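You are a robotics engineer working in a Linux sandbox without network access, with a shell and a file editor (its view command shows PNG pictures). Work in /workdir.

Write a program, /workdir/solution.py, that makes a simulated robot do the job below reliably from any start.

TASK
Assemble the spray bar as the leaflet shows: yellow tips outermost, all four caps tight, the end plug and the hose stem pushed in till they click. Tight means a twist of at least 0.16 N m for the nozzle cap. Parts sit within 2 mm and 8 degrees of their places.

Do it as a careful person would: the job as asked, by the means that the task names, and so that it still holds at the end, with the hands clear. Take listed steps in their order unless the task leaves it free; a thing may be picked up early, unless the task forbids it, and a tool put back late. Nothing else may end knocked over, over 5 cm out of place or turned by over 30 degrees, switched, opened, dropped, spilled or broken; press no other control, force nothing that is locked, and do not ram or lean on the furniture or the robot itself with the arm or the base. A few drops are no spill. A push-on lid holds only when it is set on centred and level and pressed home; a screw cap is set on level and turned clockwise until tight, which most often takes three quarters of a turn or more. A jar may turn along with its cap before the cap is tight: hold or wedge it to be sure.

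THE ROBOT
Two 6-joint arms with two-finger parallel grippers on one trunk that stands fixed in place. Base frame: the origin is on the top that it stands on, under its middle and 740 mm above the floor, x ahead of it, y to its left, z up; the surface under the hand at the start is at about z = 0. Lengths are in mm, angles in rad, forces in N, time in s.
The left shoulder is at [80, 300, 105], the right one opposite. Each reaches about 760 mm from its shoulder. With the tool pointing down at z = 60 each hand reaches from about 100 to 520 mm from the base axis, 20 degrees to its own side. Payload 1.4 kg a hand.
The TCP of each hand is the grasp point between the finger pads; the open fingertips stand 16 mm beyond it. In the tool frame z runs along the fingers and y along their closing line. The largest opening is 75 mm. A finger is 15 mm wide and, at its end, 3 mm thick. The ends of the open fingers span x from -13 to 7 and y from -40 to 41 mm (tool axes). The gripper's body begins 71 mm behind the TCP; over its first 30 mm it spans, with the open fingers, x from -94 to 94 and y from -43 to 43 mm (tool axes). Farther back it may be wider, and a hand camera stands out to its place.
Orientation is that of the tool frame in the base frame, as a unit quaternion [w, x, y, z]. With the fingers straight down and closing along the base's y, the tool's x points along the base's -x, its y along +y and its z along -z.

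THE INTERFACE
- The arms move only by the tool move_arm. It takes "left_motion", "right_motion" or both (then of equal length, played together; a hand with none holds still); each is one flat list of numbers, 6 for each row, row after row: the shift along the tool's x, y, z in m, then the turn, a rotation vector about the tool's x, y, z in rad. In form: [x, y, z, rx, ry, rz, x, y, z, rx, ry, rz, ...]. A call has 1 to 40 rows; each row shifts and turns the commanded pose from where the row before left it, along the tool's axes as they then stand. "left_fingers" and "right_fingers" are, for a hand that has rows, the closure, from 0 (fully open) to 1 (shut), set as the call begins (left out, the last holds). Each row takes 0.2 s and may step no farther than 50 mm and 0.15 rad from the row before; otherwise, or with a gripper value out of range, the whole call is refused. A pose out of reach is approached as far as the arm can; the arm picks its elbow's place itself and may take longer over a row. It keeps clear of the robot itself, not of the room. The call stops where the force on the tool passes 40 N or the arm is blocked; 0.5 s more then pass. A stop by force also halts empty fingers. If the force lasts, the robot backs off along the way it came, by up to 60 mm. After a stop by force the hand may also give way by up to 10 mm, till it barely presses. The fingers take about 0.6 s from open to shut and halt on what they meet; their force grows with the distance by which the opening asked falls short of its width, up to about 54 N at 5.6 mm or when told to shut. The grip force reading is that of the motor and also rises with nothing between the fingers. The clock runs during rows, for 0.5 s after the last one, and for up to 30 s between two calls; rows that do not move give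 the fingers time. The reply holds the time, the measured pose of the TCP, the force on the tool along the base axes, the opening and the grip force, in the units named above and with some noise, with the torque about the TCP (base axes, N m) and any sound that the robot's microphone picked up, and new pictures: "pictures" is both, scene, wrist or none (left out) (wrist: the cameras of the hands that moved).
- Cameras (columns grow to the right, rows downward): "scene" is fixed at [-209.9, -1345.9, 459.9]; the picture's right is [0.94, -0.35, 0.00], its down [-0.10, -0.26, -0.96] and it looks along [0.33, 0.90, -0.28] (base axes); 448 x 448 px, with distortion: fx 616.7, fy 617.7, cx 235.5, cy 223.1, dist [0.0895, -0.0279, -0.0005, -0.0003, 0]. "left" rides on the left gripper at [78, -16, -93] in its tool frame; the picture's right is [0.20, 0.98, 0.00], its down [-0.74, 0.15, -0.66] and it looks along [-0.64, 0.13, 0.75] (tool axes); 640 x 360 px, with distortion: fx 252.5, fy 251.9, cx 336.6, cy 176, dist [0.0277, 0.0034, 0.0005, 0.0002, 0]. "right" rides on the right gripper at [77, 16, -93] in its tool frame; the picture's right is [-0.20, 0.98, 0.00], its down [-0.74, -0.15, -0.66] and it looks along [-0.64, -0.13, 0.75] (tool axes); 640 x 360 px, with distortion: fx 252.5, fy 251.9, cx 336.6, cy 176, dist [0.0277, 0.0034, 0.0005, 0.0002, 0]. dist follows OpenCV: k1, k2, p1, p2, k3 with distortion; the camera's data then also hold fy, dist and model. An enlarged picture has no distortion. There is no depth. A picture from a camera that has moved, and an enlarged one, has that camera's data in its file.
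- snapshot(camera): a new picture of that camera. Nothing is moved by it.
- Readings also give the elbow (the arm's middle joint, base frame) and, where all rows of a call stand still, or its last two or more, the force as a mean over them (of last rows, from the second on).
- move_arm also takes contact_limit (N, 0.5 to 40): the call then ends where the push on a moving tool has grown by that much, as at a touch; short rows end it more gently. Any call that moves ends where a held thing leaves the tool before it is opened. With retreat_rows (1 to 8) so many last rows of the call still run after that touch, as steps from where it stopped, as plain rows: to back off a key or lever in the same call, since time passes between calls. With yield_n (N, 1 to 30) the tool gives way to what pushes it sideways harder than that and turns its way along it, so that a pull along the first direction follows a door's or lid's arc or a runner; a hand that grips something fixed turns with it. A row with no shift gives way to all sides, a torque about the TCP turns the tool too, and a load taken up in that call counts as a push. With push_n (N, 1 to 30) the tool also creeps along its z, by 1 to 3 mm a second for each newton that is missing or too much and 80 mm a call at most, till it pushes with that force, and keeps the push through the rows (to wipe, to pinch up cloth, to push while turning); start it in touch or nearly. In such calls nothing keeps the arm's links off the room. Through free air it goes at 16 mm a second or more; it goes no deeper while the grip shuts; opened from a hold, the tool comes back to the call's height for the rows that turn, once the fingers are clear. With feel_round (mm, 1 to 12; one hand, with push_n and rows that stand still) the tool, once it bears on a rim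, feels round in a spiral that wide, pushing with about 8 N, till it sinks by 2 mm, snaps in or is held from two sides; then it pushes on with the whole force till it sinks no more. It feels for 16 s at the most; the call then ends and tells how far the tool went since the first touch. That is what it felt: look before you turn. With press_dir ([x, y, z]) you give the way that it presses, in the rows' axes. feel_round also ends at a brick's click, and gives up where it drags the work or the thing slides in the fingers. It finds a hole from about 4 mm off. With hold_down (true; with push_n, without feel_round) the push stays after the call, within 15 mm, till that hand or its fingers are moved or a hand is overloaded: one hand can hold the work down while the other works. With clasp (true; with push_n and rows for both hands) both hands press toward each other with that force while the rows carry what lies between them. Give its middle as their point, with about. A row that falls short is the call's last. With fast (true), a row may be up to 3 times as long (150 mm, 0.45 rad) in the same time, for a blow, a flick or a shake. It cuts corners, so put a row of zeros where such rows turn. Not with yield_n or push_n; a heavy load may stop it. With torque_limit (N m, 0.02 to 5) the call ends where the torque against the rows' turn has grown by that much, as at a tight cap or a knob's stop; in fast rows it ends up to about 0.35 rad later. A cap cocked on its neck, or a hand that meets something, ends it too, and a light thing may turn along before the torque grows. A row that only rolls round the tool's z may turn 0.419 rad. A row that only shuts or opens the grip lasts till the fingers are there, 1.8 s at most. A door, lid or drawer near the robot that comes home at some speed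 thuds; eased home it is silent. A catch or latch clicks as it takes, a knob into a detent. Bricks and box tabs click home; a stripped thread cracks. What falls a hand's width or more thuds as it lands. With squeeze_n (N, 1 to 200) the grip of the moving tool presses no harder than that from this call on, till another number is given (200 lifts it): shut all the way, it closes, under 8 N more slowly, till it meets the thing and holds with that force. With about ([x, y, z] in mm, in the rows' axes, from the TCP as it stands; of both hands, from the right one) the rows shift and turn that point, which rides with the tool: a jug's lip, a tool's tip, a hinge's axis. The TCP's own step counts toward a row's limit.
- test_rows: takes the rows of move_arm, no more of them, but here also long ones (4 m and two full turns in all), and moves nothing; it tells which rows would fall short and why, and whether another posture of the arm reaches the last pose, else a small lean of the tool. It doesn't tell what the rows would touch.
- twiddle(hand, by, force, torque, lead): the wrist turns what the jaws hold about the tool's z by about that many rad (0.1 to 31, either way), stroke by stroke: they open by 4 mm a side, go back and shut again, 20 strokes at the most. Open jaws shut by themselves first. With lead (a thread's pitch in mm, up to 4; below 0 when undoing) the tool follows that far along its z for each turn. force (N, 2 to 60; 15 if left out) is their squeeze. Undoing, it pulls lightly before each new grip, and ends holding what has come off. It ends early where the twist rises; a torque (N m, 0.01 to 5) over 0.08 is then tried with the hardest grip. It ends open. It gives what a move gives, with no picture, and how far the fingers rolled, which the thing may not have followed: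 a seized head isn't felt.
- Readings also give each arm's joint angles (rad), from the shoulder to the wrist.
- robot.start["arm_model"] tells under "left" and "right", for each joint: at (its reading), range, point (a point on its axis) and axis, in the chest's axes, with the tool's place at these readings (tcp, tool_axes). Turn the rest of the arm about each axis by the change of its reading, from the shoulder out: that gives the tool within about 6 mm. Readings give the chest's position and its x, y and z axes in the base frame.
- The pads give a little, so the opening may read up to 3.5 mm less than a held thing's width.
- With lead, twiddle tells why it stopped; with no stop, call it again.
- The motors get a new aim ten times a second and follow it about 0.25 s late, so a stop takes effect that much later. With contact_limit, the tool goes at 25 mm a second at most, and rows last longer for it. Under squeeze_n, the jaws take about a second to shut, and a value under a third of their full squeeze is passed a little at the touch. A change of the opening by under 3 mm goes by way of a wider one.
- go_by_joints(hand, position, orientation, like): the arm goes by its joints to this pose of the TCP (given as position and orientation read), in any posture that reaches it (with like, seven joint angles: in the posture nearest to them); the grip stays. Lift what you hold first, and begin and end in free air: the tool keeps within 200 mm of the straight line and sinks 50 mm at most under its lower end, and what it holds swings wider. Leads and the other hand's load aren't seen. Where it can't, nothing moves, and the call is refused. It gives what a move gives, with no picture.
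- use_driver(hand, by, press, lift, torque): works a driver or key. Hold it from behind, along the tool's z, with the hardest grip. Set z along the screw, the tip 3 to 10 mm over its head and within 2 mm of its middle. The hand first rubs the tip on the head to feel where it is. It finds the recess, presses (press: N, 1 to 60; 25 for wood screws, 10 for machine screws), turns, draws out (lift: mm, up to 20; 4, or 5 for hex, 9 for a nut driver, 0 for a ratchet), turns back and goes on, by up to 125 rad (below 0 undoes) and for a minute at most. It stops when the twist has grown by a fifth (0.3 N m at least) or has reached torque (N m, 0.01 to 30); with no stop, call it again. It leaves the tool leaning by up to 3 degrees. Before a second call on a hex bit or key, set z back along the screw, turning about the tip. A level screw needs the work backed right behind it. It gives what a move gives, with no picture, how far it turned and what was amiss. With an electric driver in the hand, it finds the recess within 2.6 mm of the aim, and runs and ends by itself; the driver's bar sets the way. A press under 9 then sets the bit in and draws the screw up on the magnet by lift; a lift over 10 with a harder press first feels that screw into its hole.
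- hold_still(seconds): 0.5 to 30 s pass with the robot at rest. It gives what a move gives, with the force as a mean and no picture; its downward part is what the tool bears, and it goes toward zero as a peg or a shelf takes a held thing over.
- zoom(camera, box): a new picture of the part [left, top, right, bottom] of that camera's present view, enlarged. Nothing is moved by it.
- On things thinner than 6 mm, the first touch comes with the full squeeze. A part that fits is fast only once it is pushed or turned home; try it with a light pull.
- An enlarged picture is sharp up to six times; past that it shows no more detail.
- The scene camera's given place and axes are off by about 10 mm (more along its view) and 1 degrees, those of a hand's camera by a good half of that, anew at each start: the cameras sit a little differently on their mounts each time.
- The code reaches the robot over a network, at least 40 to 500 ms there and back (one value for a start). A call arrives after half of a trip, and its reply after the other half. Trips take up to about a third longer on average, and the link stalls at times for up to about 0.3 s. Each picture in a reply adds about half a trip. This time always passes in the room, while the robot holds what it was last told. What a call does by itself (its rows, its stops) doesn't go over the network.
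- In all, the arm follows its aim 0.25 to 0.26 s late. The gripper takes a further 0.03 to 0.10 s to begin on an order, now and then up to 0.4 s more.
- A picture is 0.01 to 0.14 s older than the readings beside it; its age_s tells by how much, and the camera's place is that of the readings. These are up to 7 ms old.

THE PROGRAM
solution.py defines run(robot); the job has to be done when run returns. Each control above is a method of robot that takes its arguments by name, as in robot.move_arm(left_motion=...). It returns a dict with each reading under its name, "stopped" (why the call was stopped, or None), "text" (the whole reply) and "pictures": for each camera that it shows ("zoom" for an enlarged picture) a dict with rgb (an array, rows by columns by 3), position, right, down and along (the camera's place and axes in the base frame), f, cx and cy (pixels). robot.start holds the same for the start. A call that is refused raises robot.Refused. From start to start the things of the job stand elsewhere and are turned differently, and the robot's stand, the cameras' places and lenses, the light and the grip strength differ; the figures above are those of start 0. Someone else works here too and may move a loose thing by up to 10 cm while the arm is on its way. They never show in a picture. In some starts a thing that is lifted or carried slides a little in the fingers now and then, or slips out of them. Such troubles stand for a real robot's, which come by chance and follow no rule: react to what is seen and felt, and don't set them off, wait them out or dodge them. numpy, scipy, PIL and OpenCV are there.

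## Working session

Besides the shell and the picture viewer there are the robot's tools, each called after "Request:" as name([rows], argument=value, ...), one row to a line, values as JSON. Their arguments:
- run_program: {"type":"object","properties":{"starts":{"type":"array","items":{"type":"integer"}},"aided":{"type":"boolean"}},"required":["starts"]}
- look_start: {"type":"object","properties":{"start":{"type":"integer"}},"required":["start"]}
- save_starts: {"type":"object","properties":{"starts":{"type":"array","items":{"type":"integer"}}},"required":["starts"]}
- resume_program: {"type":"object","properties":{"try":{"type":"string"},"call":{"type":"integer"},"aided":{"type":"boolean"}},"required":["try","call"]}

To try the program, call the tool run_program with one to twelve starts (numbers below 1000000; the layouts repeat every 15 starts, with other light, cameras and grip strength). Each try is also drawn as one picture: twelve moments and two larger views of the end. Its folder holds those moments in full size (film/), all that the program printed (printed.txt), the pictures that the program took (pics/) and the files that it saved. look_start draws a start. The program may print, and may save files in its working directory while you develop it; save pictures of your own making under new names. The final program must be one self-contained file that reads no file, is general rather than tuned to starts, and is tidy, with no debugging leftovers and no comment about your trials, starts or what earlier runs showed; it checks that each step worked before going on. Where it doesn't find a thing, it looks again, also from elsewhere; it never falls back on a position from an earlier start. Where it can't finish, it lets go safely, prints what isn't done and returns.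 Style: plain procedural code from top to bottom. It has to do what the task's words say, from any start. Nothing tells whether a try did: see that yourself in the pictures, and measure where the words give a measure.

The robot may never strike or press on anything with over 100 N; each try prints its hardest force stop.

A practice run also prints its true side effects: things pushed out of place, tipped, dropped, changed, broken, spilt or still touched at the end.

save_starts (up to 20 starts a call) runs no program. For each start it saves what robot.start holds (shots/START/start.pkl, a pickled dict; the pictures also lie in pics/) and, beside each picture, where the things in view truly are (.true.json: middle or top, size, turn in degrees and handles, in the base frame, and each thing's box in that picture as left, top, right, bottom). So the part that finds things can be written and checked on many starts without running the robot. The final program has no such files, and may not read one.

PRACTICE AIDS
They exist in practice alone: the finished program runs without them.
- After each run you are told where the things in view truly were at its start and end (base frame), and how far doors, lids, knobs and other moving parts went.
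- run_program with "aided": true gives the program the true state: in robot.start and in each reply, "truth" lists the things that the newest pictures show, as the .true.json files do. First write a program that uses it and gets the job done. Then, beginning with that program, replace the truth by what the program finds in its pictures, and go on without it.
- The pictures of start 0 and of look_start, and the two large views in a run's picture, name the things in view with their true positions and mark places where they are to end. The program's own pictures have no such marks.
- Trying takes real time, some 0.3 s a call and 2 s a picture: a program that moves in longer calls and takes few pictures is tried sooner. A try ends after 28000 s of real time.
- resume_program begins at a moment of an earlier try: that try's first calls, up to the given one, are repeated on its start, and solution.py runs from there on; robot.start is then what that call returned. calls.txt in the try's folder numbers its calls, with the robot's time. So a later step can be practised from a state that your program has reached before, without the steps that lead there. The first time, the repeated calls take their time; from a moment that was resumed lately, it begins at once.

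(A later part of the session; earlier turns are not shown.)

```bash
cd /workdir; cat src/80_fitting.py src/90_main.py
```

```text
# ---------------------------------------------------------------- fitting a part to the bar

PORT_DEPTH = 12.1           # how deep a plug or stem sits once it has clicked
CAP_TWIST = 0.4             # N m; well above the 0.16 that counts as tight
LEAST_TURN = 3.3 * np.pi    # a cap takes two turns; one that resists much earlier is not down
WIDE = 58.                  # an opening that clears the wings of a cap
LIGHT_PUSH = 2.5            # N; a latch gives at the least pull, so this push stays on till the fingers are open
STIFFNESS = np.array([80., 80., 80., 10., 10., 10.])    # of the joints, N m per rad
TOO_NEAR = {'blue': 2., 'orange': 0.6}    # from the front only part of a port's ring shows, and it looks nearer


def goal_for(job, kind, place):
    """The seat of a part; mouth is how far out of it the socket or port ends, match how well it has been seen."""
    origin, axes = job['bar']
    mouth, entry = {'filter': (22., 22.), 'tip': (-2., 6.), 'cap': (2.5, 25.5)}.get(kind, (PORT_DEPTH, PORT_DEPTH))
    if place in PORT_PLACES:
        out = axes @ [0, np.sign(PORT_PLACES[place][1]), 0]
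        position, attitude = origin + axes @ PORT_PLACES[place] - mouth * out, pointing(out)
    else:
        out, position, attitude = UP, origin + axes @ SOCKET_PLACES[place] - mouth * UP, np.eye(3)
    return dict(kind=kind, place=place, position=position, mapped=position, axes=attitude, out=out, mouth=mouth,
                entry=entry, match=0.)


def seat_layers(goal, facing):
    """The outlines that mark a seat, in its own frame; facing is the cosine of the angle that it is seen from.

    From the side, a port's ring is partly behind its own pipe and a socket's thread looks slimmer."""
    mouth = goal['mouth']
    if goal['place'] in PORT_PLACES:
        pipe = [([(PORT_PIPE if facing < -0.04 else PORT_NOSE) + mouth * UP], 'brass', 1, 0)]
        return [([PORT + mouth * UP], goal['place'], 0, mouth + 1)] + (pipe if facing < 0.6 else [])
    crest, shaded = (11.78, -1.) if facing > 0.35 else (11.6, 0.5)
    thread = round_piece((10.9, 0), (11.42, -0.5), (crest, -1.8), (crest, -9.5))
    layers = [([thread + mouth * UP, SOCKET_NECK + mouth * UP], 'brass', mouth - 15, mouth + 1)]
    if goal['kind'] != 'filter':
        layers.append(([FILTER_RING + (mouth - 22) * UP], 'green', mouth + shaded, mouth + 9))
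    if goal['kind'] == 'cap':
        colour = 'yellow' if goal['place'] in (0, 3) else 'red'
        layers.append(([piece + (mouth + 2) * UP for piece in SHAPE['tip'][1:]], colour, mouth + 7, mouth + 24))
    return layers


def fit_seat(view, goal, position, reach, hiding):
    layers = seat_layers(goal, unit(view['place'] - position - goal['mouth'] * goal['out']) @ goal['out'])
    return fit_shape(view, layers, position, goal['axes'], 2., 0.001, reach, hiding)


def update_seat(view, goal, hiding):
    """Measure where the seat is; until it has been seen well, it is also sought round about."""
    fits = [fit_seat(view, goal, goal['position'], 4., hiding)]
    if goal['match'] < 0.8:
        for offset in itertools.product((-8, -4, 0, 4, 8), repeat=2):
            fits.append(fit_seat(view, goal, goal['position'] + view['axes'][:, :2] @ offset, 3., hiding))
    fit = max(fits, key=lambda fit: fit['match'] * fit['seen'] * (norm(fit['position'] - goal['mapped']) < 14))
    show(view, 'goal', [(seat_layers(goal, unit(view['place'] - fit['position'] - goal['mouth'] * goal['out']) @ goal['out']), fit)], hiding)  # DEV
    note('  goal', fit['position'], round(fit['match'], 2), round(fit['seen']), len(fits))  # DEV
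    if fit['match'] > 0.6 and fit['seen'] > 12 and norm(fit['position'] - goal['mapped']) < 14:
        goal.update(position=fit['position'], match=max(fit['match'], goal['match']))


def look_at_both(job, hand, goal):
    """Measure the held part and its seat in one picture; returns the camera's place and the part's pose, or None."""
    part = job['held'][hand]
    target = placed([shape[0] for shape, *_ in seat_layers(goal, 1.)], goal['position'], goal['axes'])
    view = view_past(job, hand, np.vstack(placed(SHAPE[part['kind']], *held_pose(job, hand)) + target), 6.,
                     goal['position'] + goal['entry'] * goal['out'], part)
    if not measure_held(job, view, part):
        return None
    pose = held_pose(job, hand, view['q'])
    update_seat(view, goal, placed(SHAPE[part['kind']], *pose) + own_fingers(job, view))
    return view['place'], pose


def line_up(job, hand, goal, aim):
    """Bring the held part onto the goal's axis, or aim mm off it toward the camera, just before it enters.

    Returns how far it then is from its seat, or None if that fails."""
    out, wait = goal['out'], goal['entry'] + 5
    for tries_left in range(5, -1, -1):
        seen = is_holding(job, hand) and look_at_both(job, hand, goal)
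        if not seen or (not goal['match'] and tries_left < 5):
            return None
        camera, pose = seen
        toward = unit(camera - goal['position'])
        offset = aim - TOO_NEAR.get(goal['place'], 0.) * (toward @ out > 0.45)
        target = goal['position'] + offset * unit(toward - (toward @ out) * out)
        distance = (pose[0] - target) @ out
        aside, askew = pose[0] - target - distance * out, np.cross(pose[1][:, 2], out)
        note('  aside', aside, 'gap', round(distance - goal['entry'], 1), 'askew', round(np.degrees(norm(askew)), 1), 'facing', round(toward @ out, 2))  # DEV
        slack = 1. if tries_left > 2 else 1.8
        if goal['match'] and norm(aside) < 0.8 * slack and norm(askew) < 0.03 * slack and distance < wait + 4 * slack:
            return distance
        position, axes = hand_pose(job, hand)
        ahead = target + (wait if goal['match'] else wait + 6) * out
        approach(job, hand, ahead + turn(askew) @ (position - pose[0]), turn(askew) @ axes, -out)
    return None


def draw_back(job, hand, start, out):
    """Draw the held part out until the hand is level with where it started."""
    for _ in range(3):
        short = (start - hand_pose(job, hand)[0]) @ out
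        if short > 1 and is_holding(job, hand):
            shift_by(job, hand, (short + 4) * out, 3.)


def set_in(job, hand, goal, distance):
    """Lower the lined-up part into its socket; if it sticks or skids aside, lift it again. Tells whether it is down."""
    start, left = hand_pose(job, hand)[0], distance
    for _ in range(4):
        shift_by(job, hand, -(left + 2) * UP, 2.5)
        moved = hand_pose(job, hand)[0] - start
        before, left, skidded = left, distance + moved[2], norm(moved[:2]) > 8
        note('  set in', round(left, 1), moved, job['reply'][hand + '_force'])  # DEV
        if skidded or job['reply']['stopped'] or not 1.2 < left < min(goal['entry'] - 2, before - 0.7):
            break
    if skidded or left > 3:
        draw_back(job, hand, start, UP)
        return False
    return is_holding(job, hand)


def push(job, hand, aim, start, way, force):
    """Push the held part along the line from the pose start with that force; returns the joints' new aim.

    Merely aiming farther on would bend the soft wrist and cock the part, so each joint leads by its own give."""
    position = start[0] + way * ((hand_pose(job, hand)[0] - start[0]) @ way)
    q = joints_for(job, hand, position, start[1], -0.2)
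    q = joints_now(job, hand) if q is None else q
    (points, lines, _), (tcp, axes) = joint_lines(hand, q), forward(hand, q)
    torque = np.cross(lines, tcp + axes @ job['held'][hand]['in hand'][0] - points) @ way * force / 1000
    lead = np.clip(q + torque / STIFFNESS, JOINT_LOW + 0.02, JOINT_HIGH - 0.02)
    reply = play(job, {hand: sweep(hand, aim, lead, 4)})
    note('  press', force, hand_pose(job, hand)[0] - start[0], np.degrees(turn_vector(hand_pose(job, hand)[1] @ start[1].T)), job['reply'][hand + '_force'])  # DEV
    return joints_now(job, hand) if reply['stopped'] else lead


def click_in(job, hand, goal, distance):
    """Push the lined-up plug or stem in till it clicks; if it doesn't, draw it out again. Tells whether it clicked.

    Where it jams, the hand relaxes, lets the port straighten it and pushes anew."""
    out, start, job['clicked'] = goal['out'], hand_pose(job, hand), False
    path = line_to(job, hand, start[0] - (distance - 1) * out, start[1], 2.5)
    play(job, {hand: path})
    aim, line = path[-1], start
    for force in (4, 7, 10, 13, 0, 7, 12, 0, 10, 17):
        line = line if force else hand_pose(job, hand)
        aim = push(job, hand, aim, line, -out, force)
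        if job['clicked']:
            aim = push(job, hand, aim, line, -out, LIGHT_PUSH)
        if job['clicked'] or not is_holding(job, hand):
            return job['clicked']
        if force >= 10 and distance + (hand_pose(job, hand)[0] - start[0]) @ out > 3:
            break
    play(job, {hand: sweep(hand, aim, joints_now(job, hand), 5)})
    draw_back(job, hand, start[0], out)
    return False


def insert(job, hand, goal):
    """Bring the held part into its seat, with new tries a little to either side; tell whether it is in."""
    for aim in (0., 1.3, -1.3):
        distance = line_up(job, hand, goal, aim)
        if distance is None:
            return False
        if (click_in if goal['place'] in PORT_PLACES else set_in)(job, hand, goal, distance):
            return True
    return False


def seen_at_seat(job, hand, part, goal):
    """Measure where the part stays once it is let go, if need be from elsewhere; tell whether it was seen."""
    found = refit(job, hand, part, 0.5 + 2.5 * np.abs(goal['out']))
    if not found:
        note_miss(job, hand, middle_of(part))
        start, elsewhere = hand_pose(job, hand), viewpoint(job, part)
        if elsewhere and travel(job, elsewhere[0], *elsewhere[1], -UP, 50.):
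            found = refit(job, elsewhere[0], part)
            travel(job, hand, *start, -UP, HOLD[part['kind']][1] + 12)
    note('  seated', found, part['position'] - goal['position'], truth_near(job, middle_of(part)))  # DEV
    return found


def take_back(job, hand, part, goal):
    """Grip the part that was just let go and draw it out of its seat again; tell whether it is in the hand."""
    position, axes = holding_at(part['in hand'], part['position'], part['axes'])
    approach(job, hand, position + RISE * UP, axes, -UP)
    shift_by(job, hand, position - hand_pose(job, hand)[0], 3.)
    if close_on(job, hand, part, 30):
        shift_by(job, hand, (goal['entry'] + 10) * goal['out'], 3.)
    return is_holding(job, hand)


# ---------------------------------------------------------------- screwing a cap down

def outward(hand, point):
    """The heading from an arm's foot to a point: the middle of the range that the hand can turn through there."""
    return np.arctan2(*(point - arm_foot(hand))[1::-1])


def heading_of(hand, point, axes):
    """The heading of a tool, counted from outward."""
    return wrap(np.arctan2(-axes[0, 1], axes[1, 1]) - outward(hand, point))


def turn_round(job, hand, cap, pose, heading, opening, **options):
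    """Turn the hand, which is to have this pose, about the cap's axis to a heading or as far as there is room."""
    centre, solids, balls = cap['position'], room(job, cap), hand_balls(hand, opening)
    angle = heading - heading_of(hand, centre, pose[1])
    path = [joints_now(job, hand)]
    for a in np.linspace(0, angle, int(abs(angle) / 0.12) + 2)[1:]:
        q = joints_for(job, hand, centre + rot_z(a) @ (pose[0] - centre), rot_z(a) @ pose[1], 0.05)
        if q is None or arm_clearance(job, solids, hand, q, balls) < -2:
            break
        path += sweep(hand, path[-1], q)[1:]
    return play(job, {hand: path}, **options) if len(path) > 1 else job['reply']


def stroke(job, hand, cap):
    """Turn the held cap clockwise as far as the wrist goes, and open; tell whether the cap resisted."""
    position, axes = hand_pose(job, hand)
    first, resisted = heading_of(hand, cap['position'], axes), False
    if first > 0.1 - HALF:
        reply = turn_round(job, hand, cap, (position - UP, axes), -HALF, HOLD['cap'][1], torque_limit=CAP_TWIST)
        resisted = 'torque' in (reply['stopped'] or '')
    turned = first - heading_of(hand, cap['position'], hand_pose(job, hand)[1])
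    cap.update(axes=rot_z(-turned) @ cap['axes'], turned=cap['turned'] + turned)
    note('  stroke', round(np.degrees(turned)), resisted, job['reply'][hand + '_moment'], job['reply'][hand + '_force'], job['reply'][hand + '_width'], job['reply']['stopped'])  # DEV
    set_fingers(job, hand, WIDE)
    job['held'][hand] = None
    return resisted


def round_cap(cap, hand, heading):
    """The pose of the tool round a cap on its socket."""
    return tool_on(dict(cap, axes=np.eye(3)), outward(hand, cap['position']) + heading, USUAL_LEAN)


def swing_to(job, hand, cap, heading):
    """Turn the open hand round the cap to a heading."""
    now = heading_of(hand, cap['position'], hand_pose(job, hand)[1])
    turn_round(job, hand, cap, round_cap(cap, hand, now), heading, WIDE)


def grip_again(job, hand, cap):
    """Swing back and grip the cap between its wings; tell whether it is held."""
    wings = np.arctan2(cap['axes'][1, 0], cap['axes'][0, 0]) - outward(hand, cap['position'])
    heading = wrap(wings - 0.3, np.pi) + 0.3
    swing_to(job, hand, cap, heading)
    for tries_left in range(2, -1, -1):
        refit(job, hand, cap)
        wings = np.arctan2(cap['axes'][1, 0], cap['axes'][0, 0]) - outward(hand, cap['position'])
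        position, axes = round_cap(cap, hand, heading + wrap(wings - heading, np.pi) / 2)
        miss = position - hand_pose(job, hand)[0]
        note('  regrip', cap['position'], miss, round(np.degrees(wrap(wings - heading, np.pi))))  # DEV
        if not tries_left or norm(miss) < 2.5:
            break
        play(job, {hand: line_to(job, hand, position, axes, 3.)})
    return close_on(job, hand, cap, 200)


def reach_round(job, hand, cap):
    """Bring an open hand round the cap on its socket; tell whether it got there."""
    position, axes = round_cap(cap, hand, 0.)
    if not travel(job, hand, position + 32 * UP, axes, -UP, WIDE):
        return False
    refit(job, hand, cap)
    play(job, {hand: line_to(job, hand, *round_cap(cap, hand, 0.), 4.)})
    return True


def tighten(job, hand, cap):
    """Turn the cap stroke by stroke until it is down and resists, then leave it; tell whether it does."""
    tight = False
    for _ in range(9):
        if grip_again(job, hand, cap):
            tight = stroke(job, hand, cap) and cap['turned'] > LEAST_TURN
        else:
            set_fingers(job, hand, WIDE)
            job['held'][hand] = None
        if tight:
            break
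    swing_to(job, hand, cap, 0.)
    shift_by(job, hand, 38 * UP)
    refit(job, hand, cap)
    note('  cap done', tight, round(np.degrees(cap['turned'])), cap['position'], truth_near(job, middle_of(cap)))  # DEV
    return tight


def screw_down(job, hand, cap):
    """Screw down the cap that was just set on, best with the nearer hand held upright; tell whether it is tight."""
    nearer, cap['turned'] = 'left' if cap['position'][1] > 0 else 'right', 0.
    stroke(job, hand, cap)
    if hand == nearer and abs(hand_pose(job, hand)[1][2, 2]) > 0.93:
        if tighten(job, hand, cap):
            return True
    else:
        shift_by(job, hand, 38 * UP)
    return any(reach_round(job, other, cap) and tighten(job, other, cap) for other in (nearer, OTHER[nearer]))


# ---------------------------------------------------------------- the job
# The leaflet's steps in their order: the colour of the parts and the places that take them.

STEPS = (('green', (0, 1, 2, 3)), ('yellow', (0, 3)), ('red', (1, 2)), ('black', (0, 1, 2, 3)),
         ('orange', ('orange',)), ('blue', ('blue',)))


def open_places(job, colour, places):
    filled = [part['place'] for part in job['parts'] if part['colour'] == colour]
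    return [place for place in places if place not in filled]


def loose_parts(job, colour):
    return [part for part in job['parts'] if part['colour'] == colour and part['place'] is None]


def lose_track(job):
    """Empty the hands and take them away, so that the loose parts are searched for anew."""
    note('LOST', job['reply']['stopped'])  # DEV
    for hand in SIDE:
        if job['held'][hand]:
            let_go(job, hand)
        park(job, hand)
    job['lost'] = True


def look_closer(job, part):
    """Go and see how a part lies."""
    found = viewpoint(job, part)
    if found is None:
        job['misses'].append((middle_of(part), np.eye(3)))
        return lose_track(job)
    hand, pose = found
    if travel(job, hand, *pose, -UP, 50.) and not examine(job, hand, part):
        note_miss(job, hand, middle_of(part))
        lose_track(job)


def fetch(job, part, plan):
    """Pick the part up as planned, if it still lies as was thought; tell whether it is in the hand."""
    hand, thought = plan['hand'], dict(part)
    position, axes = tool_on(part, plan['spin'], plan['lean'])
    if not travel(job, hand, position + 40 * UP, axes, -UP, opening_for(part, plan['spin'], plan['lean']), 42.):
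        return False
    if not examine(job, hand, part):
        note_miss(job, hand, middle_of(part))
        lose_track(job)
        return False
    if part['kind'] == 'cap' and part['axes'][:, 0] @ thought['axes'][:, 0] < 0:
        part['axes'] = part['axes'] @ rot_z(np.pi)
    turned, shifted = norm(turn_vector(thought['axes'].T @ part['axes'])), norm(middle_of(part) - middle_of(thought))
    if turned > 0.2 or shifted > 9 or (part['kind'] == 'cap' and not thought['known']):
        return False
    if not take(job, part, plan):
        note_miss(job, hand, middle_of(part))
        return False
    return True


def set_aside(job, hand, goal):
    """Get rid of a part that didn't get to its goal."""
    if is_holding(job, hand):
        note_miss(job, hand, goal['position'])
        shift_by(job, hand, 15 * goal['out'])
        put_aside(job, hand)
    if job['held'][hand]:
        lose_track(job)


def deliver(job, hand, part, goal):
    """Take the held part to its goal and see that it is well in place there."""
    for _ in range(3):
        if not carry(job, hand, goal) or (goal['place'] is not None and not insert(job, hand, goal)):
            break
        if goal['place'] is None:
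            return lay_down(job, hand, goal)
        axes = held_pose(job, hand)[1]
        part.update(position=goal['position'], axes=turn(np.cross(axes[:, 2], goal['out'])) @ axes, place=goal['place'])
        if part['kind'] == 'cap':
            part['faulty'] = not screw_down(job, hand, part)
            return
        let_go(job, hand)
        seen = seen_at_seat(job, hand, part, goal)
        miss = part['position'] - goal['position']
        home = job['clicked'] if goal['place'] in PORT_PLACES else seen and miss[2] < 3.5 and norm(miss) < 7
        if home:
            return
        note('NOT SEATED')  # DEV
        part['place'] = None
        if not seen or not take_back(job, hand, part, goal):
            return lose_track(job)
    set_aside(job, hand, goal)


def urgency(job, part):
    """A part that has been examined comes first, then the outermost; one that has given trouble comes last."""
    aside = abs(part['position'][1] - job['bar'][0][1])
    return aside + 900 * part['known'] - 200 * len(misses_near(job, middle_of(part)))


def fill(job, colour, places):
    """Fit a part of that colour at each of the places; tell whether all are filled."""
    for _ in range(5 * len(places) + 15):
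        free = open_places(job, colour, places)
        if not free:
            break
        if job['lost'] or not loose_parts(job, colour):
            search(job)
        loose = loose_parts(job, colour)
        if not loose:
            break
        part = max(loose, key=lambda part: urgency(job, part))
        goals = [goal_for(job, part['kind'], place) for place in free]
        t = time.process_time()  # DEV
        plan = (part['known'] or is_upright(part)) and plan_for(job, part, goals)
        note('PLAN', colour, part['position'], part['axes'][:, 2], plan and (round(plan['cost'], 1), plan['hand'], round(plan['spin'], 2), round(plan['lean'], 2), plan['goal']['place'], plan['goal']['position']), round(time.process_time() - t, 1))  # DEV
        if not plan:
            if part['known']:
                job['misses'].append((middle_of(part), np.eye(3)))
            look_closer(job, part)
        elif fetch(job, part, plan):
            deliver(job, plan['hand'], part, plan['goal'])
    return not open_places(job, colour, places) and not any(part.get('faulty') for part in job['parts'])


def new_job(robot):
    """All that is known as the work goes on.

    errors and prior are the arms' calibration and marks its landmarks; misses are places where a look or a grip
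    failed, refused are postures that the robot can't take, and lost tells that the parts must be sought anew."""
    start = robot.start
    return dict(robot=robot, reply=start, rounds=0, bar=None, parts=[], marks=[], misses=[], lens={},
                lost=False, clicked=False, held={hand: None for hand in SIDE}, refused={hand: [] for hand in SIDE},
                mount={hand: relative(read_pose(start, hand), given_pose(start['pictures'][hand])) for hand in SIDE},
                errors={hand: np.zeros(len(ERROR_SD)) for hand in SIDE},
                prior={hand: (np.zeros(len(ERROR_SD)), ERROR_SD.copy()) for hand in SIDE})


def assemble(job):
    if not map_station(job):
        print("The spray bar wasn't found.")
        return
    for colour, places in STEPS:
        if not fill(job, colour, places):
            break
    for hand in SIDE:
        park(job, hand)


def report(job):
    """Print what isn't done; the sockets are numbered from the hose stem's end."""
    undone = [f'no {colour} {KIND[colour]}' + ('' if place in PORT_PLACES else f' at socket {place + 1}')
              for colour, places in STEPS for place in open_places(job, colour, places)]
    undone += [f"the cap at socket {part['place'] + 1} isn't tight" for part in job['parts'] if part.get('faulty')]
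    print('Not done: ' + '; '.join(undone) if undone else 'The spray bar is assembled.')


def run(robot):
    job = new_job(robot)
    try:
        assemble(job)
    except robot.Refused as refusal:
        print('The robot refused a move:', refusal)
        for hand in SIDE:
            set_aside(job, hand, dict(position=hand_pose(job, hand)[0], out=UP))
    report(job)
```

```bash
cd /workdir; cat src/10_geometry.py src/20_shapes.py src/50_motion.py
```

```text
"""Assemble the spray bar: four filters, the yellow tips outside and the red ones inside, four caps, plug and stem.

Both hands first look round the table, which calibrates the arms and finds the bar and the parts. Each part is then
examined from close by, gripped, lined up with its seat by the hand's camera and set in. Filters and tips are
measured in their seats, caps are turned till they resist, and plug and stem are pushed till they are heard to click.
"""
import itertools

import cv2
import numpy as np
from scipy import ndimage
from scipy.spatial.transform import Rotation

# ---------------------------------------------------------------- geometry
# Lengths are in mm, angles in rad. A pose is a pair (position, 3 x 3 matrix of axes).

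SIDE = {'left': 1, 'right': -1}
OTHER = {'left': 'right', 'right': 'left'}
UP = np.array([0., 0., 1.])
DOWN = np.diag([-1., 1., -1.])
HALF = np.pi / 2
JOINT_LOW = np.array([-2.583, -1.536, 0.035, -1.536, 0.035, -2.059])
JOINT_HIGH = np.array([2.583, 2.059, 3.054, 1.536, 3.107, 2.059])
UPPER_ARM, FOREARM, WRIST, HAND = 264.07, np.array([-60., 0., 245.]), 74., np.array([44., 0., 166.3])
STRAIGHT = np.arctan2(-FOREARM[0], FOREARM[2])    # the elbow's angle at full stretch


def turn(vector):
    return cv2.Rodrigues(np.array(vector, float))[0]


def turn_vector(matrix):
    return Rotation.from_matrix(matrix).as_rotvec()


def rot_x(a):
    c, s = np.cos(a), np.sin(a)
    return np.array([[1, 0, 0], [0, c, -s], [0, s, c]])


def rot_y(a):
    c, s = np.cos(a), np.sin(a)
    return np.array([[c, 0, s], [0, 1, 0], [-s, 0, c]])


def rot_z(a):
    c, s = np.cos(a), np.sin(a)
    return np.array([[c, -s, 0], [s, c, 0], [0, 0, 1]])


def norm(v):
    return float(np.linalg.norm(v))


def unit(v):
    return np.array(v, float) / norm(v)


def wrap(a, period=2 * np.pi):
    return (a + period / 2) % period - period / 2


def angle_between(a, b):
    return float(np.arccos(np.clip(unit(a) @ unit(b), -1, 1)))


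def relative(frame, pose):
    """A pose in the axes of a frame."""
    return (pose[0] - frame[0]) @ frame[1], frame[1].T @ pose[1]


def holding_at(in_hand, position, axes):
    """The pose of the tool that puts what rides on it at this pose."""
    tool = axes @ in_hand[1].T
    return position - tool @ in_hand[0], tool


def tool_axes(yaw, lean):
    """Fingers down, the camera looking toward yaw; lean swings the fingertips that way."""
    return rot_z(yaw) @ rot_y(-lean) @ DOWN


def arm_foot(hand):
    return np.array([60., 300. * SIDE[hand], 105.])


def arm_chain(hand, q):
    """Shoulder, elbow, the two wrist joints, the TCP and the tool's axes at the joint angles q."""
    swing, pitch = rot_z(q[0]), q[1] + q[2] + q[3]
    shoulder = arm_foot(hand) + swing @ [20., 0., 0.]
    elbow = shoulder + swing @ rot_y(q[1]) @ [0., 0., UPPER_ARM]
    wrist = elbow + swing @ rot_y(q[1] + q[2]) @ FOREARM
    neck = wrist + swing @ rot_y(pitch) @ [0., 0., WRIST]
    axes = swing @ rot_y(pitch) @ rot_x(q[4] - HALF) @ rot_z(q[5])
    return shoulder, elbow, wrist, neck, neck + axes @ HAND, axes


def forward(hand, q):
    return arm_chain(hand, q)[4:]


def inverse(hand, position, axes):
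    """The joint angles of a pose, whatever their ranges; beyond the arm's reach the elbow is straight."""
    neck = position - axes @ HAND - arm_foot(hand)
    swing = np.arctan2(neck[1], neck[0])
    m = rot_z(-swing) @ axes
    pitch = np.arctan2(m[0, 2], m[2, 2]) % (2 * np.pi)
    out = np.hypot(neck[0], neck[1]) - 20 - WRIST * np.sin(pitch)
    high = neck[2] - WRIST * np.cos(pitch)
    fore = norm(FOREARM)
    bend = np.arccos(np.clip((out * out + high * high - UPPER_ARM ** 2 - fore ** 2) / (2 * UPPER_ARM * fore), -1, 1))
    q1 = np.arctan2(out, high) - np.arctan2(fore * np.sin(bend), UPPER_ARM + fore * np.cos(bend))
    q2 = bend + STRAIGHT
    return np.array([swing, q1, q2, pitch - q1 - q2, HALF - np.arcsin(np.clip(m[1, 2], -1, 1)),
                     np.arctan2(m[1, 0], m[1, 1])])


def mirrored(q):
    return np.array([-q[0], q[1], q[2], q[3], np.pi - q[4], -q[5]])


def read_pose(reply, hand):
    w, x, y, z = reply[hand + '_orientation']
    return np.array(reply[hand + '_position'], float), Rotation.from_quat([x, y, z, w]).as_matrix()




# ---------------------------------------------------------------- shapes
# A shape is a list of convex pieces, each a cloud of points; z runs along the part's axis.
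# A part is a dict: kind, colour, position, axes, known (examined from close by) and place (its seat, or None).

def round_piece(*rings, sides=40, phase=0.):
    a = phase + np.arange(sides) * 2 * np.pi / sides
    return np.vstack([np.c_[r * np.cos(a), r * np.sin(a), np.full(sides, float(z))] for r, z in rings])


def box_piece(x, y, z):
    return np.array([[a, b, c] for a in x for b in y for c in z], float)


FINGER = ((16., 5.4, -6.25, 2.8), (-12.9, 7., -28.2, 6.7), (-58., 8., -51., 24.5))    # z, front, back, thickness


def finger_shape(opening):
    cuts = [np.array([(front, 0, z), (back, 0, z), (front, thick, z), (back, 2.8, z)]) + [0, opening / 2, 0]
            for z, front, back, thick in FINGER]
    return [np.vstack(cuts[k:k + 2]) * [1, side, 1] for k in (0, 1) for side in (-1, 1)]


def hexagon(low, high):
    return round_piece((10.9, low), (11.45, low + 0.5), (11.45, high - 0.5), (10.9, high), sides=6, phase=HALF)


# Each part's origin is the middle of the end that goes in first.
FILTER_BODY = round_piece((4.3, 0), (5.15, 0.9), (5.15, 22))
FILTER_RING = round_piece((8.45, 22), (8.75, 22.3), (8.75, 29.45), (8.2, 30))
SHAPE = {
    'filter': [FILTER_BODY, FILTER_RING],
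    'tip': [round_piece((2.6, 0), (3.45, 0.85), (3.45, 6)),
            round_piece((8.4, 5.9), (8.75, 6.25), (8.75, 8.5), (8.4, 8.85)),
            round_piece((5.97, 8.85), (5.97, 19.1), (4.07, 21))],
    'cap': [round_piece((14.7, 0), (14.8, 0.3), (14.85, 21.9)), box_piece((14, 20.8), (-1.85, 1.85), (2.4, 20.9)),
            box_piece((-20.8, -14), (-1.85, 1.85), (2.4, 20.9))],
    'plug': [round_piece((3.9, 0), (5, 1.1), (5, 13)), hexagon(13, 33)],
    'stem': [round_piece((4.75, 0), (5.92, 1.2), (5.92, 13)), hexagon(13, 33),
             round_piece((5.1, 33), (5.6, 46), (4.6, 51))]}
SOCKET_NECK = round_piece((11.3, -9.5), (11.3, -24))
PORT = round_piece((11.22, 0), (11.22, -5))
PORT_PIPE = round_piece((10.2, -5), (10.2, -16))
PORT_NOSE = round_piece((10.2, 0), (10.2, 1))
CAP_HOLE = [round_piece((6.7, 22), (6.7, 21.9))]
KIND = {'green': 'filter', 'red': 'tip', 'yellow': 'tip', 'black': 'cap', 'orange': 'plug', 'blue': 'stem'}
LENGTH = {'filter': 30., 'tip': 21., 'cap': 22., 'plug': 33., 'stem': 51.}
RESTING_TILTS = {'filter': (0., 1.41, np.pi), 'tip': (0., 0.8, 1.82, np.pi), 'cap': (0.,), 'plug': (HALF,),
                 'stem': (HALF,)}

# The bar's frame: the origin on the table under its middle, y toward the orange end.
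SOCKET_PLACES = np.array([[0., y, 76.] for y in (-117, -39, 39, 117)])
PORT_PLACES = {'blue': np.array([0., -165.5, 40.]), 'orange': np.array([0., 165.5, 40.])}


def layers_of(colour):
    """The outlines that a part of that colour is known by."""
    if colour == 'green':
        return [([FILTER_RING], 'green', 0, 30)]
    if colour == 'black':
        return [(SHAPE['cap'], 'black', 0, 22), (CAP_HOLE, 'any', 0, 22)]
    return [(SHAPE[KIND[colour]], colour, 0, 51)]


def placed(shape, position, axes):
    return [piece @ axes.T + position for piece in shape]


def body_of(part):
    """The points of a part's shape, where it is thought to be."""
    return np.vstack(placed(SHAPE[part['kind']], part['position'], part['axes']))


def middle_of(part):
    return part['position'] + part['axes'][:, 2] * LENGTH[part['kind']] / 2


def is_upright(part):
    return part['axes'][2, 2] > 0.95


def attitudes_at(tilt, count):
    """The axes of a part that rests at this tilt: for so many headings, unless it stands on end."""
    headings = np.arange(count if np.sin(tilt) > 0.1 else 1) * 2 * np.pi / count
    return [rot_z(heading) @ rot_y(tilt) for heading in headings]


def lowest_point(kind, axes):
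    return (np.vstack(SHAPE[kind]) @ axes[2]).min()


def resting_at(kind, spot, axes):
    """The position of a part that rests on the table with its middle over a spot."""
    return (spot - axes[:, 2] * LENGTH[kind] / 2) * [1, 1, 0] - lowest_point(kind, axes) * UP


def ground_under(part):
    return part['position'][2] + lowest_point(part['kind'], part['axes'])




# ---------------------------------------------------------------- moving and looking

LONGEST_ROW = (0.045, 0.14)    # m and rad


def move(job, **arguments):
    """Move the arms, keep the readings, and note whether a latch was last heard to take or to give."""
    job['reply'] = job['robot'].move_arm(**arguments)
    took, gave = (job['reply']['text'].rfind(sound) for sound in ('snap', 'pop'))
    if took != gave:
        job['clicked'] = took > gave
    return job['reply']


def joints_now(job, hand):
    return inverse(hand, *read_pose(job['reply'], hand))


def hand_pose(job, hand):
    return true_hand(hand, job['errors'][hand], joints_now(job, hand))


def joints_for(job, hand, position, axes, margin=0.02):
    """The readings at which the hand truly has that pose, or None if it is out of reach."""
    errors = job['errors'][hand]
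    level = turn(np.r_[errors[TILT], 0]).T
    q = inverse(hand, arm_foot(hand) + level @ (position - errors[SHIFT] - arm_foot(hand)), level @ axes)
    stretched, q = q[2] <= STRAIGHT, q - errors[:6]
    if stretched or np.any(q < JOINT_LOW + margin) or np.any(q > JOINT_HIGH - margin):
        return None
    return q - np.r_[0, errors[SAG]] * joint_lines(hand, q)[2]


def rows_along(hand, path):
    poses = [forward(hand, q) for q in path]
    rows = [np.r_[a[1].T @ (b[0] - a[0]) / 1000, turn_vector(a[1].T @ b[1])] for a, b in zip(poses, poses[1:])]
    return np.reshape(rows, (-1, 6))


def sweep(hand, start, end, count=1):
    """Joint angles from start to end, easing in and out, in steps that make allowed rows."""
    while True:
        share = np.linspace(0, 1, count + 1)[:, None]
        path = start + (end - start) * (0.5 * share + 0.25 - 0.25 * np.cos(np.pi * share))
        excess = (np.linalg.norm(rows_along(hand, path).reshape(-1, 2, 3), axis=2) / LONGEST_ROW).max()
        if excess <= 1:
            return list(path)
        count = max(count + 1, int(count * excess))


def play(job, paths, rest=3, pictures='none', **options):
    """Take each hand along its joint angles, then let it come to rest."""
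    rows = {hand: np.vstack([rows_along(hand, path), np.zeros((rest, 6))]) for hand, path in paths.items()}
    count = max(map(len, rows.values()))
    for first in range(0, count, 40):
        motions = {hand + '_motion': np.vstack([r, np.zeros((count - len(r), 6))])[first:first + 40].ravel().tolist()
                   for hand, r in rows.items()}
        reply = move(job, pictures=pictures if first + 40 >= count else 'none', **motions, **options)
        if reply['stopped']:
            break
    return reply


def given_pose(picture):
    axes = np.array([picture['right'], picture['down'], picture['along']], float).T
    return np.array(picture['position'], float), Rotation.from_matrix(axes).as_matrix()


def view_of(job, hand, picture, white=None):
    """A picture, white-balanced, with the true pose of the camera that took it."""
    q = inverse(hand, *holding_at(job['mount'][hand], *given_pose(picture)))
    white = white_of(picture['rgb']) if white is None else white
    view = dict(hand=hand, q=q, slopes=camera_slopes(hand, q), white=white, cache={}, size=picture['rgb'].shape[:2],
                rgb=picture['rgb'].astype(np.float32) * np.float32(0.6 / white),
                f=np.array([picture['f'], picture.get('fy', picture['f'])], float),
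                centre=np.array([picture['cx'], picture['cy']], float),
                dist=np.array(picture.get('dist', np.zeros(5)), float))
    settle_views(job['errors'], [view])
    return view


def camera_now(job, hand):
    place, axes = true_camera(hand, job['errors'][hand], joints_now(job, hand))
    return dict(job['lens'][hand], place=place, axes=axes)


def close_up(job, hand, points, border):
    """An enlarged view of these points, with a border in mm around them."""
    camera = camera_now(job, hand)
    pixels = project(camera, points)
    half = np.ptp(pixels, axis=0) / 2 + border * camera['f'][0] / norm(np.mean(points, 0) - camera['place'])
    half = np.clip(max(half[0], half[1] * 16 / 9), 54, 320) * np.array([1, 9 / 16])
    middle = np.clip((pixels.min(0) + pixels.max(0)) / 2, half, [640, 360] - half)
    reply = job['robot'].zoom(camera=hand, box=[int(round(v)) for v in np.r_[middle - half, middle + half]])
    return view_of(job, hand, reply['pictures']['zoom'], camera['white'])
```

```bash
cd /workdir; cat src/55_room.py src/60_survey.py src/62_find.py
```

```text
# ---------------------------------------------------------------- keeping clear
# A solid is a box whose edges along z are rounded: middle, axes, half sizes, radius.

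def block(origin, axes, x, y, z, radius=1.):
    low, high = np.array([x, y, z], float).T
    return origin + axes @ (low + high) / 2, axes, (high - low) / 2 - [radius, radius, 0], radius


def post(origin, axes, radius, low, high):
    return block(origin, axes, (-radius, radius), (-radius, radius), (low, high), radius)


def fixed_solids(job):
    """The table, the robot's pole and feet, the bar with its racks, and the leaflet."""
    zero, square = np.zeros(3), np.eye(3)
    solids = [block(zero, square, (-900, 900), (-1500, 1500), (-200, 0)), post(zero, square, 48, 0, 65),
              post(90 * UP, rot_y(-0.33), 28, -40, 800)]
    for hand in SIDE:
        foot = (arm_foot(hand) + job['errors'][hand][SHIFT]) * [1, 1, 0]
        solids += [block(foot, square, (-37, 37), (-101, 101), (-50, 4)), post(foot, square, 58, 0, 125)]
    bar = job['bar']
    solids += [block(*bar, (-31, 31), (-124, 124), (-50, 7)), block(*bar, (-12.5, 12.5), (-150, 150), (27.5, 52.5))]
    solids.append(post(bar[0] + 40 * UP, bar[1] @ rot_x(HALF), 11.2, -165.5, 165.5))
    solids += [post(bar[0] + bar[1] @ place, square, 12, -24, 0) for place in SOCKET_PLACES]
    for side, height in ((1, 28), (-1, 16)):
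        solids += [block(*bar, (-22, 22), (78 * side - 6, 78 * side + 6), (0, 59)),
                   block(*bar, (-136, -104), (125 * side - 92, 125 * side + 92), (-50, height)),
                   block(*bar, (-132, -108), (125 * side - 114, 125 * side + 114), (-50, 5))]
    return solids + [block(*job['leaflet'], (-16, 150), (-226, 226), (-20, 345))]


def part_solids(part):
    if not part['known'] and (part['kind'] == 'cap' or not is_upright(part)):
        return [post(middle_of(part) * [1, 1, 0], np.eye(3), 21 if part['kind'] == 'cap' else 27, 0, 22)]
    solids = []
    for piece in SHAPE[part['kind']]:
        low, high = piece.min(0), piece.max(0)
        radius = np.linalg.norm(piece[:, :2], axis=1).max()
        solids.append(block(part['position'], part['axes'], *zip(low, high)) if len(piece) == 8
                      else post(part['position'], part['axes'], radius, low[2], high[2]))
    return solids


def as_arrays(solids):
    return [np.array(column) for column in zip(*solids)]


def room(job, without=None):
    """All solids but those of one part, the table first."""
    loose = [solid for part in job['parts'] if part is not without for solid in part_solids(part)]
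    return as_arrays(fixed_solids(job) + loose)


def distances(solids, points):
    middle, axes, half, radius = solids
    over = np.abs((points[None] - middle[:, None]) @ axes) - half[:, None]
    flat = np.hypot(np.maximum(over[..., 0], 0), np.maximum(over[..., 1], 0)) - radius[:, None]
    return np.hypot(np.maximum(flat, 0), np.maximum(over[..., 2], 0)) + np.minimum(np.maximum(flat, over[..., 2]), 0)


def clearance(solids, balls):
    """The least gap between the solids and these balls (x, y, z, radius)."""
    middle = balls[:, :3].mean(0)
    span = (np.linalg.norm(balls[:, :3] - middle, axis=1) + balls[:, 3]).max()
    near = distances(solids, middle[None])[:, 0] < span + 40
    return min(40., (distances([column[near] for column in solids], balls[:, :3]) - balls[:, 3]).min(initial=40.))


def hidden_by(view, solids, point):
    """The mask of those solids that stand on the camera's side of a point."""
    rows, columns = view['size']
    pixels, mask = np.mgrid[:rows, :columns].reshape(2, -1).T[:, ::-1], np.zeros(rows * columns, bool)
    gap = distances(solids, point + np.vstack([np.zeros(3), np.eye(3)]))
    in_front = (gap[:, 0] > 3) & (gap[:, 0] < 90) & ((gap[:, 1:] - gap[:, :1]) @ (view['place'] - point) < -gap[:, 0])
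    for middle, axes, half, radius in zip(*(column[in_front] for column in solids)):
        rim = round_piece((radius + 1, -half[2] - 1), (radius + 1, half[2] + 1), sides=16, phase=np.pi / 16)
        corners = (rim + np.sign(rim) * half * [1, 1, 0]) @ axes.T + middle
        depth = (corners - view['place']) @ view['axes'][:, 2] - 15
        cuts = [a + (b - a) * da / (da - db)
                for a, da in zip(corners, depth) for b, db in zip(corners, depth) if da > 0 > db]
        if depth.max() > 0:
            mask |= inside_hull(hull_of(view, np.vstack([corners[depth > 0], *cuts]))[1], pixels, 0)
    return np.uint8(mask.reshape(rows, columns))


def view_past(job, hand, points, border, middle, without):
    """An enlarged view in which is marked what known things hide of the one with that middle."""
    view = close_up(job, hand, points, border)
    solids = room(dict(job, parts=[part for part in job['parts'] if part['known']]), without)
    view['hidden'] = hidden_by(view, solids, middle)
    return view


def finger_balls():
    balls = []
    for z in (16, 12, 7, 1, -6, -13, -23, -34, -46, -58):
        front, thick = (np.interp(-z, [-cut[0] for cut in FINGER], [cut[k] for cut in FINGER]) for k in (1, 3))
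        back = np.interp(-z, (-16, 12.9, 71), (-6.3, -30, -92))
        spare = max(0., -z) / 12
        for x in np.linspace(back, front, int((front - back) / (4 + 2 * spare)) + 2):
            balls += [(x, 0, z, spare), (x, np.interp(x, (back, front), (min(thick, 8), thick)), z, spare)]
    return np.array(balls)


FINGER_BALLS = finger_balls()
BODY_BALLS = np.array([(x, y, -80, 24) for x in (-76, -40, -4) for y in (-42, 0, 42)]
                      + [(-44, 0, -120, 38), (-44, 0, -166, 40), (20, 0, -112, 18), (52, 0, -112, 18)], float)


def hand_balls(hand, opening, held=None):
    """The hand, and what it holds, as balls in the tool's frame."""
    finger = FINGER_BALLS + [0, opening / 2, 0, 0]
    balls = [finger, finger * [1, -1, 1, 1], BODY_BALLS, [(86, -16 * SIDE[hand], -102, 27)]]
    if held:
        steps = np.arange(4, LENGTH[held['kind']], 7)[:, None]
        position, axes = held['in hand']
        balls.append(np.c_[position + steps * axes[:, 2], np.full(len(steps), 21. if held['kind'] == 'cap' else 11.)])
    return np.vstack(balls)


def arm_clearance(job, solids, hand, q, balls):
    """The least gap round an arm at the joint angles q."""
    errors = job['errors'][hand]
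    position, axes = true_hand(hand, errors, q)
    _, elbow, wrist, neck, _, _ = arm_chain(hand, q + errors[:6])
    across = rot_z(q[0]) @ rot_y(q[1] + q[2] + q[3])[:, 0]
    links = np.array([neck - 70 * across, neck, wrist, (2 * wrist + elbow) / 3, (wrist + 2 * elbow) / 3])
    return clearance(solids, np.vstack([np.c_[balls[:, :3] @ axes.T + position, balls[:, 3]],
                                        np.c_[links + errors[SHIFT], np.full(len(links), 42.)]]))


# Shoulder, elbow and wrist angles that carry the hand high over the table.
DETOURS = ((0.2, 1.35, 1.45), (-0.3, 1.7, 1.45), (-0.9, 2.3, 1.45), (0.4, 1.0, 1.2))


def way_clearance(job, solids, hand, stops, balls):
    path = [q for a, b in zip(stops, stops[1:]) for q in np.linspace(a, b, int(np.abs(b - a).max() / 0.04) + 2)[1:]]
    return min(arm_clearance(job, solids, hand, q, balls) for q in path)


def way_to(job, hand, goal, opening):
    """Joint angles that lead to the goal clear of everything, directly or else over the top."""
    held, start = job['held'][hand], joints_now(job, hand)
    solids, balls = room(job, held), hand_balls(hand, opening, held)
    wanted = min(22., min(arm_clearance(job, solids, hand, q, balls) for q in (start, goal)) - 2)
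    ways = [[start, goal]]
    for detour in DETOURS:
        first, last = (np.r_[q[0], detour, HALF, q[5]] for q in (start, goal))
        ways += [[start, *between, goal] for between in ([(first + last) / 2], [last], [first], [first, last])]
    best = (-np.inf, None)
    for stops in ways:
        best = max(best, (way_clearance(job, solids, hand, stops, balls), stops), key=lambda pair: pair[0])
        if best[0] >= wanted:
            break
    stops = best[1]
    return [start] + [q for a, b in zip(stops, stops[1:]) for q in sweep(hand, a, b)[1:]]


# ---------------------------------------------------------------- survey
# Joint angles of the right arm; the left arm takes their mirror images, half a round later.

RAISED = np.array([0, 0.2, 1.35, 1.45, HALF, 0])
PARKED = np.array([-0.9, 0.15, 1.35, 1.45, HALF, 0])
ROUND = np.array([(-1.57, -0.23, 1.69, 1.42, 1.43, 1.23), (-1.41, -0.27, 1.56, 1.38, 1.3, 1.79),
                  (-1.5, -0.1, 1.6, 1.48, 0.97, 1.7), (-0.94, -0.22, 1.58, 1.21, 1.21, 1.6),
                  (-0.95, -0.1, 1.6, 1.48, 0.97, 1.7), (-0.7, -0.31, 1.64, 1.46, 1.15, 1.),
                  (-0.4, -0.1, 1.6, 1.48, 0.97, 1.7), (0.1, -0.1, 1.6, 1.48, 0.97, 1.7),
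                  (0.55, -0.1, 1.6, 1.48, 0.97, 1.7), (0.95, -0.35, 1.9, 1.48, 1.12, 1.5),
                  (0.9, -0.35, 1.95, 1.45, 1.57, 0.5), (0.6, 0.1, 1.6, 1.35, 1.57, 0.),
                  (0.5, 0.35, 1.35, 1.25, 1.77, -0.8), (0.9, 0.1, 1.6, 1.3, 2.17, -1.7),
                  (0.4, 0.1, 1.6, 1.3, 2.17, -1.7), (-0.2, -0.3, 1.9, 1.45, 2.12, -1.6),
                  (-0.7, -0.3, 1.9, 1.45, 2.12, -1.6), (-0.3, 0., 1.6, 1.4, 1.57, 0.)])


def sided(hand, q):
    return q if hand == 'right' else mirrored(q)


def swing_both(job, goals, pictures='none'):
    count = max(len(sweep(hand, joints_now(job, hand), q)) for hand, q in goals.items()) - 1
    paths = {hand: sweep(hand, joints_now(job, hand), q, count) for hand, q in goals.items()}
    return play(job, paths, 3, pictures, left_fingers=0., right_fingers=0.)


def digest(view):
    """Of a wide view only what is needed later: its patches of colour and how dark it is."""
    return dict(view, rgb=None, blobs=colour_blobs(view), cache={'black': tint(view, 'black')})


def look_round(job):
    """Wide views of the whole table; each round takes them from slightly other places."""
    shifted = ROUND + [(0., -0.18, 0.15)[job['rounds'] % 3], 0, 0, 0, 0, 0]
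    job['rounds'] += 1
    views = []
    swing_both(job, {hand: RAISED for hand in SIDE})
    for right, left in zip(shifted, np.roll(shifted, len(ROUND) // 2, 0)):
        pictures = swing_both(job, {'right': right, 'left': mirrored(left)}, 'wrist').get('pictures', {})
        views += [digest(view_of(job, hand, pictures[hand])) for hand in SIDE if hand in pictures]
    swing_both(job, {hand: sided(hand, PARKED) for hand in SIDE})
    return views


def calibrate(job, views):
    spots = [spot for view in views for spot in spots_of(view)]
    job['errors'] = rough_errors(views, spots)
    settle_views(job['errors'], views)
    job['marks'] = [mark_of(group) for group in gather(spots) if len(group) > 1]
    adjust(job, 3)
    for hand in SIDE:
        own = [view for view in views if view['hand'] == hand]
        measure_mount(job, hand, own)
        job['lens'][hand] = dict({key: own[0][key] for key in ('f', 'centre', 'dist')},
                                 white=np.median([view['white'] for view in own], 0))
    adjust(job, 6)
    settle_views(job['errors'], views)




# ---------------------------------------------------------------- finding the bar and the parts

def past_fingers(job, view):
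    """Where in a wide view the open hand itself is not in the way."""
    rows, columns = view['size']
    free = np.pad(np.ones((rows - 4, columns - 4), np.uint8), 2)
    pose = true_hand(view['hand'], job['errors'][view['hand']], view['q'])
    for piece in placed(finger_shape(75.) + [box_piece((-100, 12), (-75, 75), (-72, -52))], *pose):
        hull = np.int32(hull_of(view, piece)[1])
        cv2.polylines(cv2.fillConvexPoly(free, hull, 0), [hull], True, 0, 8)
    return free


def table_picture(job, views, grid):
    """The brightness at a grid of points: the median over the views that look down on them past the fingers."""
    layers = []
    for view in views:
        pixels, rays = project(view, grid), grid - view['place']
        x, y = pixels.astype(np.float32).transpose(2, 0, 1)
        grey = cv2.remap(-tint(view, 'black'), x, y, cv2.INTER_LINEAR)
        free = cv2.remap(past_fingers(job, view), x, y, cv2.INTER_NEAREST) > 0
        steep = -rays[..., 2] > 0.6 * np.linalg.norm(rays, axis=2)
        ahead = rays @ view['axes'][:, 2] > 30
        layers.append(np.uint8(np.where(free & steep & ahead, np.clip(200 * grey + 0.5, 0, 254), 255)))
    layers = np.sort(layers, axis=0)
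    count = (layers < 255).sum(0)
    return np.float32(np.where(count > 0, np.take_along_axis(layers, count[None] // 2, 0)[0] / 200, 0.6))


def table_grid(middle, half, step, z):
    x, y = np.meshgrid(*(np.arange(m - h, m + h, step) for m, h in zip(middle, half)), indexing='ij')
    return np.dstack([x, y, np.full(x.shape, float(z))])


def find_bar(job):
    """The bar's frame, from four brass landmarks in a row, or None."""
    brass = [mark['position'] for mark in job['marks']
             if mark['colour'] == 'brass' and abs(mark['position'][2] - 64) < 12]
    for a in brass:
        for b in brass:
            if b[1] > a[1] and abs(norm(b - a) - 234) < 8:
                row = [min(brass, key=lambda p: norm(p - a - (b - a) * k / 3)) for k in range(4)]
                if np.abs(np.linalg.norm(np.diff(row, axis=0), axis=1) - 78).max() < 6:
                    along = 3 * (row[3] - row[0]) + row[2] - row[1]
                    return np.mean(row, 0) * [1, 1, 0], rot_z(np.arctan2(-along[0], along[1]))
    return None


def find_leaflet(job, views):
    """The frame of the leaning leaflet: the middle of its white lower edge, z up its face."""
    grid = table_grid(job['bar'][0] + [190, 0, 0], (160, 460), 2., 0)
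    picture, best = table_picture(job, views, grid), (-np.inf,)
    centre = np.array(picture.shape[::-1]) / 2
    for angle in np.arange(-20., 20.1, 0.5):
        warp = cv2.getRotationMatrix2D(centre.tolist(), angle, 1)
        level = cv2.warpAffine(picture, warp, picture.shape[::-1], borderMode=cv2.BORDER_REPLICATE)
        step = np.clip(level[5:] + level[4:-1] - level[1:-4] - level[:-5], -0.3, 0.3)
        score = cv2.blur(step, (210, 1), borderType=cv2.BORDER_CONSTANT)
        row, column = np.unravel_index(score.argmax(), score.shape)
        best = max(best, (score.max(), angle, tuple(cv2.invertAffineTransform(warp) @ [column, row + 2., 1.])))
    return grid[0, 0] + 2 * np.array([best[2][1], best[2][0], 0]), rot_z(-np.radians(best[1])) @ rot_y(0.6)


def within_station(job, point):
    local = (point - job['bar'][0]) @ job['bar'][1]
    return abs(local[1]) < 560 and -420 < local[0] < 320 and -8 < local[2] < 50


def hits(solids, start, end):
    """Whether the line between two points runs through a solid."""
    return distances(solids, np.linspace(start, end, int(norm(end - start) / 6) + 2)).min() < 0


def coloured_parts(job, views):
    """Colour, place and number of sightings of the coloured parts, leaving out the leaflet and the bar's seats."""
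    seats = [job['bar'][0] + job['bar'][1] @ place for place in [*SOCKET_PLACES, *PORT_PLACES.values()]]
    solids = as_arrays(fixed_solids(job)[-1:] + [post(seat, np.eye(3), 18, -14, 26) for seat in seats])
    spots = [spot for view in views for spot in spots_of(view)
             if spot['colour'] != 'brass' and not hits(solids, view['place'], spot_place(spot))]
    found = []
    for group in gather(spots, 16.) if spots else []:
        colour = group[0]['colour']
        normal, pull = np.diag([0, 0, 0.02]), 0.02 * SPOT[colour][0] * UP
        for spot in group:
            ray = spot['view']['axes'] @ spot['ray']
            across = np.eye(3) - np.outer(ray, ray)
            normal, pull = normal + across, pull + across @ spot['view']['place']
        place = np.linalg.solve(normal, pull)
        if within_station(job, place) and all(name != colour or norm(place - other) > 16 for name, other, _ in found):
            found.append((colour, place, len(group)))
    return found


def dark_parts(job, views):
    """The same for the caps, which show as dark patches away from the fixed things."""
    grid = table_grid(job['bar'][0] - [60, 0, 0], (360, 580), 2., 16)
    picture = table_picture(job, views, grid)
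    around = cv2.medianBlur(np.uint8(np.clip(cv2.dilate(picture, np.ones((9, 9))), 0.4, 0.7) * 255), 41) / 255
    dark = np.float32(np.clip((0.66 - picture / around) / 0.14, 0, 1))
    solids = as_arrays(fixed_solids(job)[1:])
    radius = np.hypot(*np.mgrid[-15:16, -15:16]) * 2
    core, rim = (cv2.filter2D(dark, -1, np.float32(ring / ring.sum()))
                 for ring in (radius < 13, (radius > 22) & (radius < 29)))
    score, found = core - rim, []
    for row, column in np.argwhere((score > 0.3) & (core > 0.85) & (score == cv2.dilate(score, np.ones((13, 13))))):
        place = grid[row, column] - 5 * UP
        gaps = distances(solids, place + np.outer([-9, 1, 8], UP)).min(0)
        merit = 10 * score[row, column] - 5 * (gaps[0] < 2)
        if (merit > 3 and gaps[1:].min() > 4 and within_station(job, place) and norm(place[:2]) > 80
                and all(norm(place - other) > 20 for _, other, _ in found)):
            found.append(('black', place, merit))
    return found


def supposed_part(colour, place):
    """A part found in the wide views, in the attitude that it most likely has."""
    kind = KIND[colour]
    standing = kind in ('tip', 'cap') or (kind == 'filter' and place[2] > 19)
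    axes = np.eye(3) if standing else rot_y(HALF)
    position = place * [1, 1, 0] if standing else place - axes[:, 2] * LENGTH[kind] / 2
    return dict(kind=kind, colour=colour, position=position, axes=axes, known=False, place=None)


def list_parts(job, views):
    """Note the loose parts that the views show; tell whether those still needed are all among them."""
    found = coloured_parts(job, views) + dark_parts(job, views)
    found.sort(key=lambda item: -item[2] * 0.75 ** len(misses_near(job, item[1])))
    job['parts'], complete = [part for part in job['parts'] if part['place'] is not None], True
    for colour, places in STEPS:
        needed = len(open_places(job, colour, places))
        own = [supposed_part(colour, place) for other, place, _ in found if other == colour][:needed]
        job['parts'] += own
        complete &= len(own) == needed
        note(colour, needed, [(place.round(), round(n, 1)) for other, place, n in found if other == colour][:6])  # DEV
    return complete


def search(job, views=()):
    """Find the loose parts, looking again from elsewhere while some are missing."""
    views = list(views) or look_round(job)
    for _ in range(2):
        if list_parts(job, views):
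            break
        views += look_round(job)
    else:
        list_parts(job, views)
    job['lost'] = False


def map_station(job):
    """Calibrate the arms and find the bar, the leaflet and the parts; tell whether the bar was found."""
    views = []
    for _ in range(3):
        views += look_round(job)
        calibrate(job, views)
        job['bar'] = find_bar(job)
        if job['bar']:
            job['leaflet'] = find_leaflet(job, views)
            search(job, views)
            return True
    return False
```

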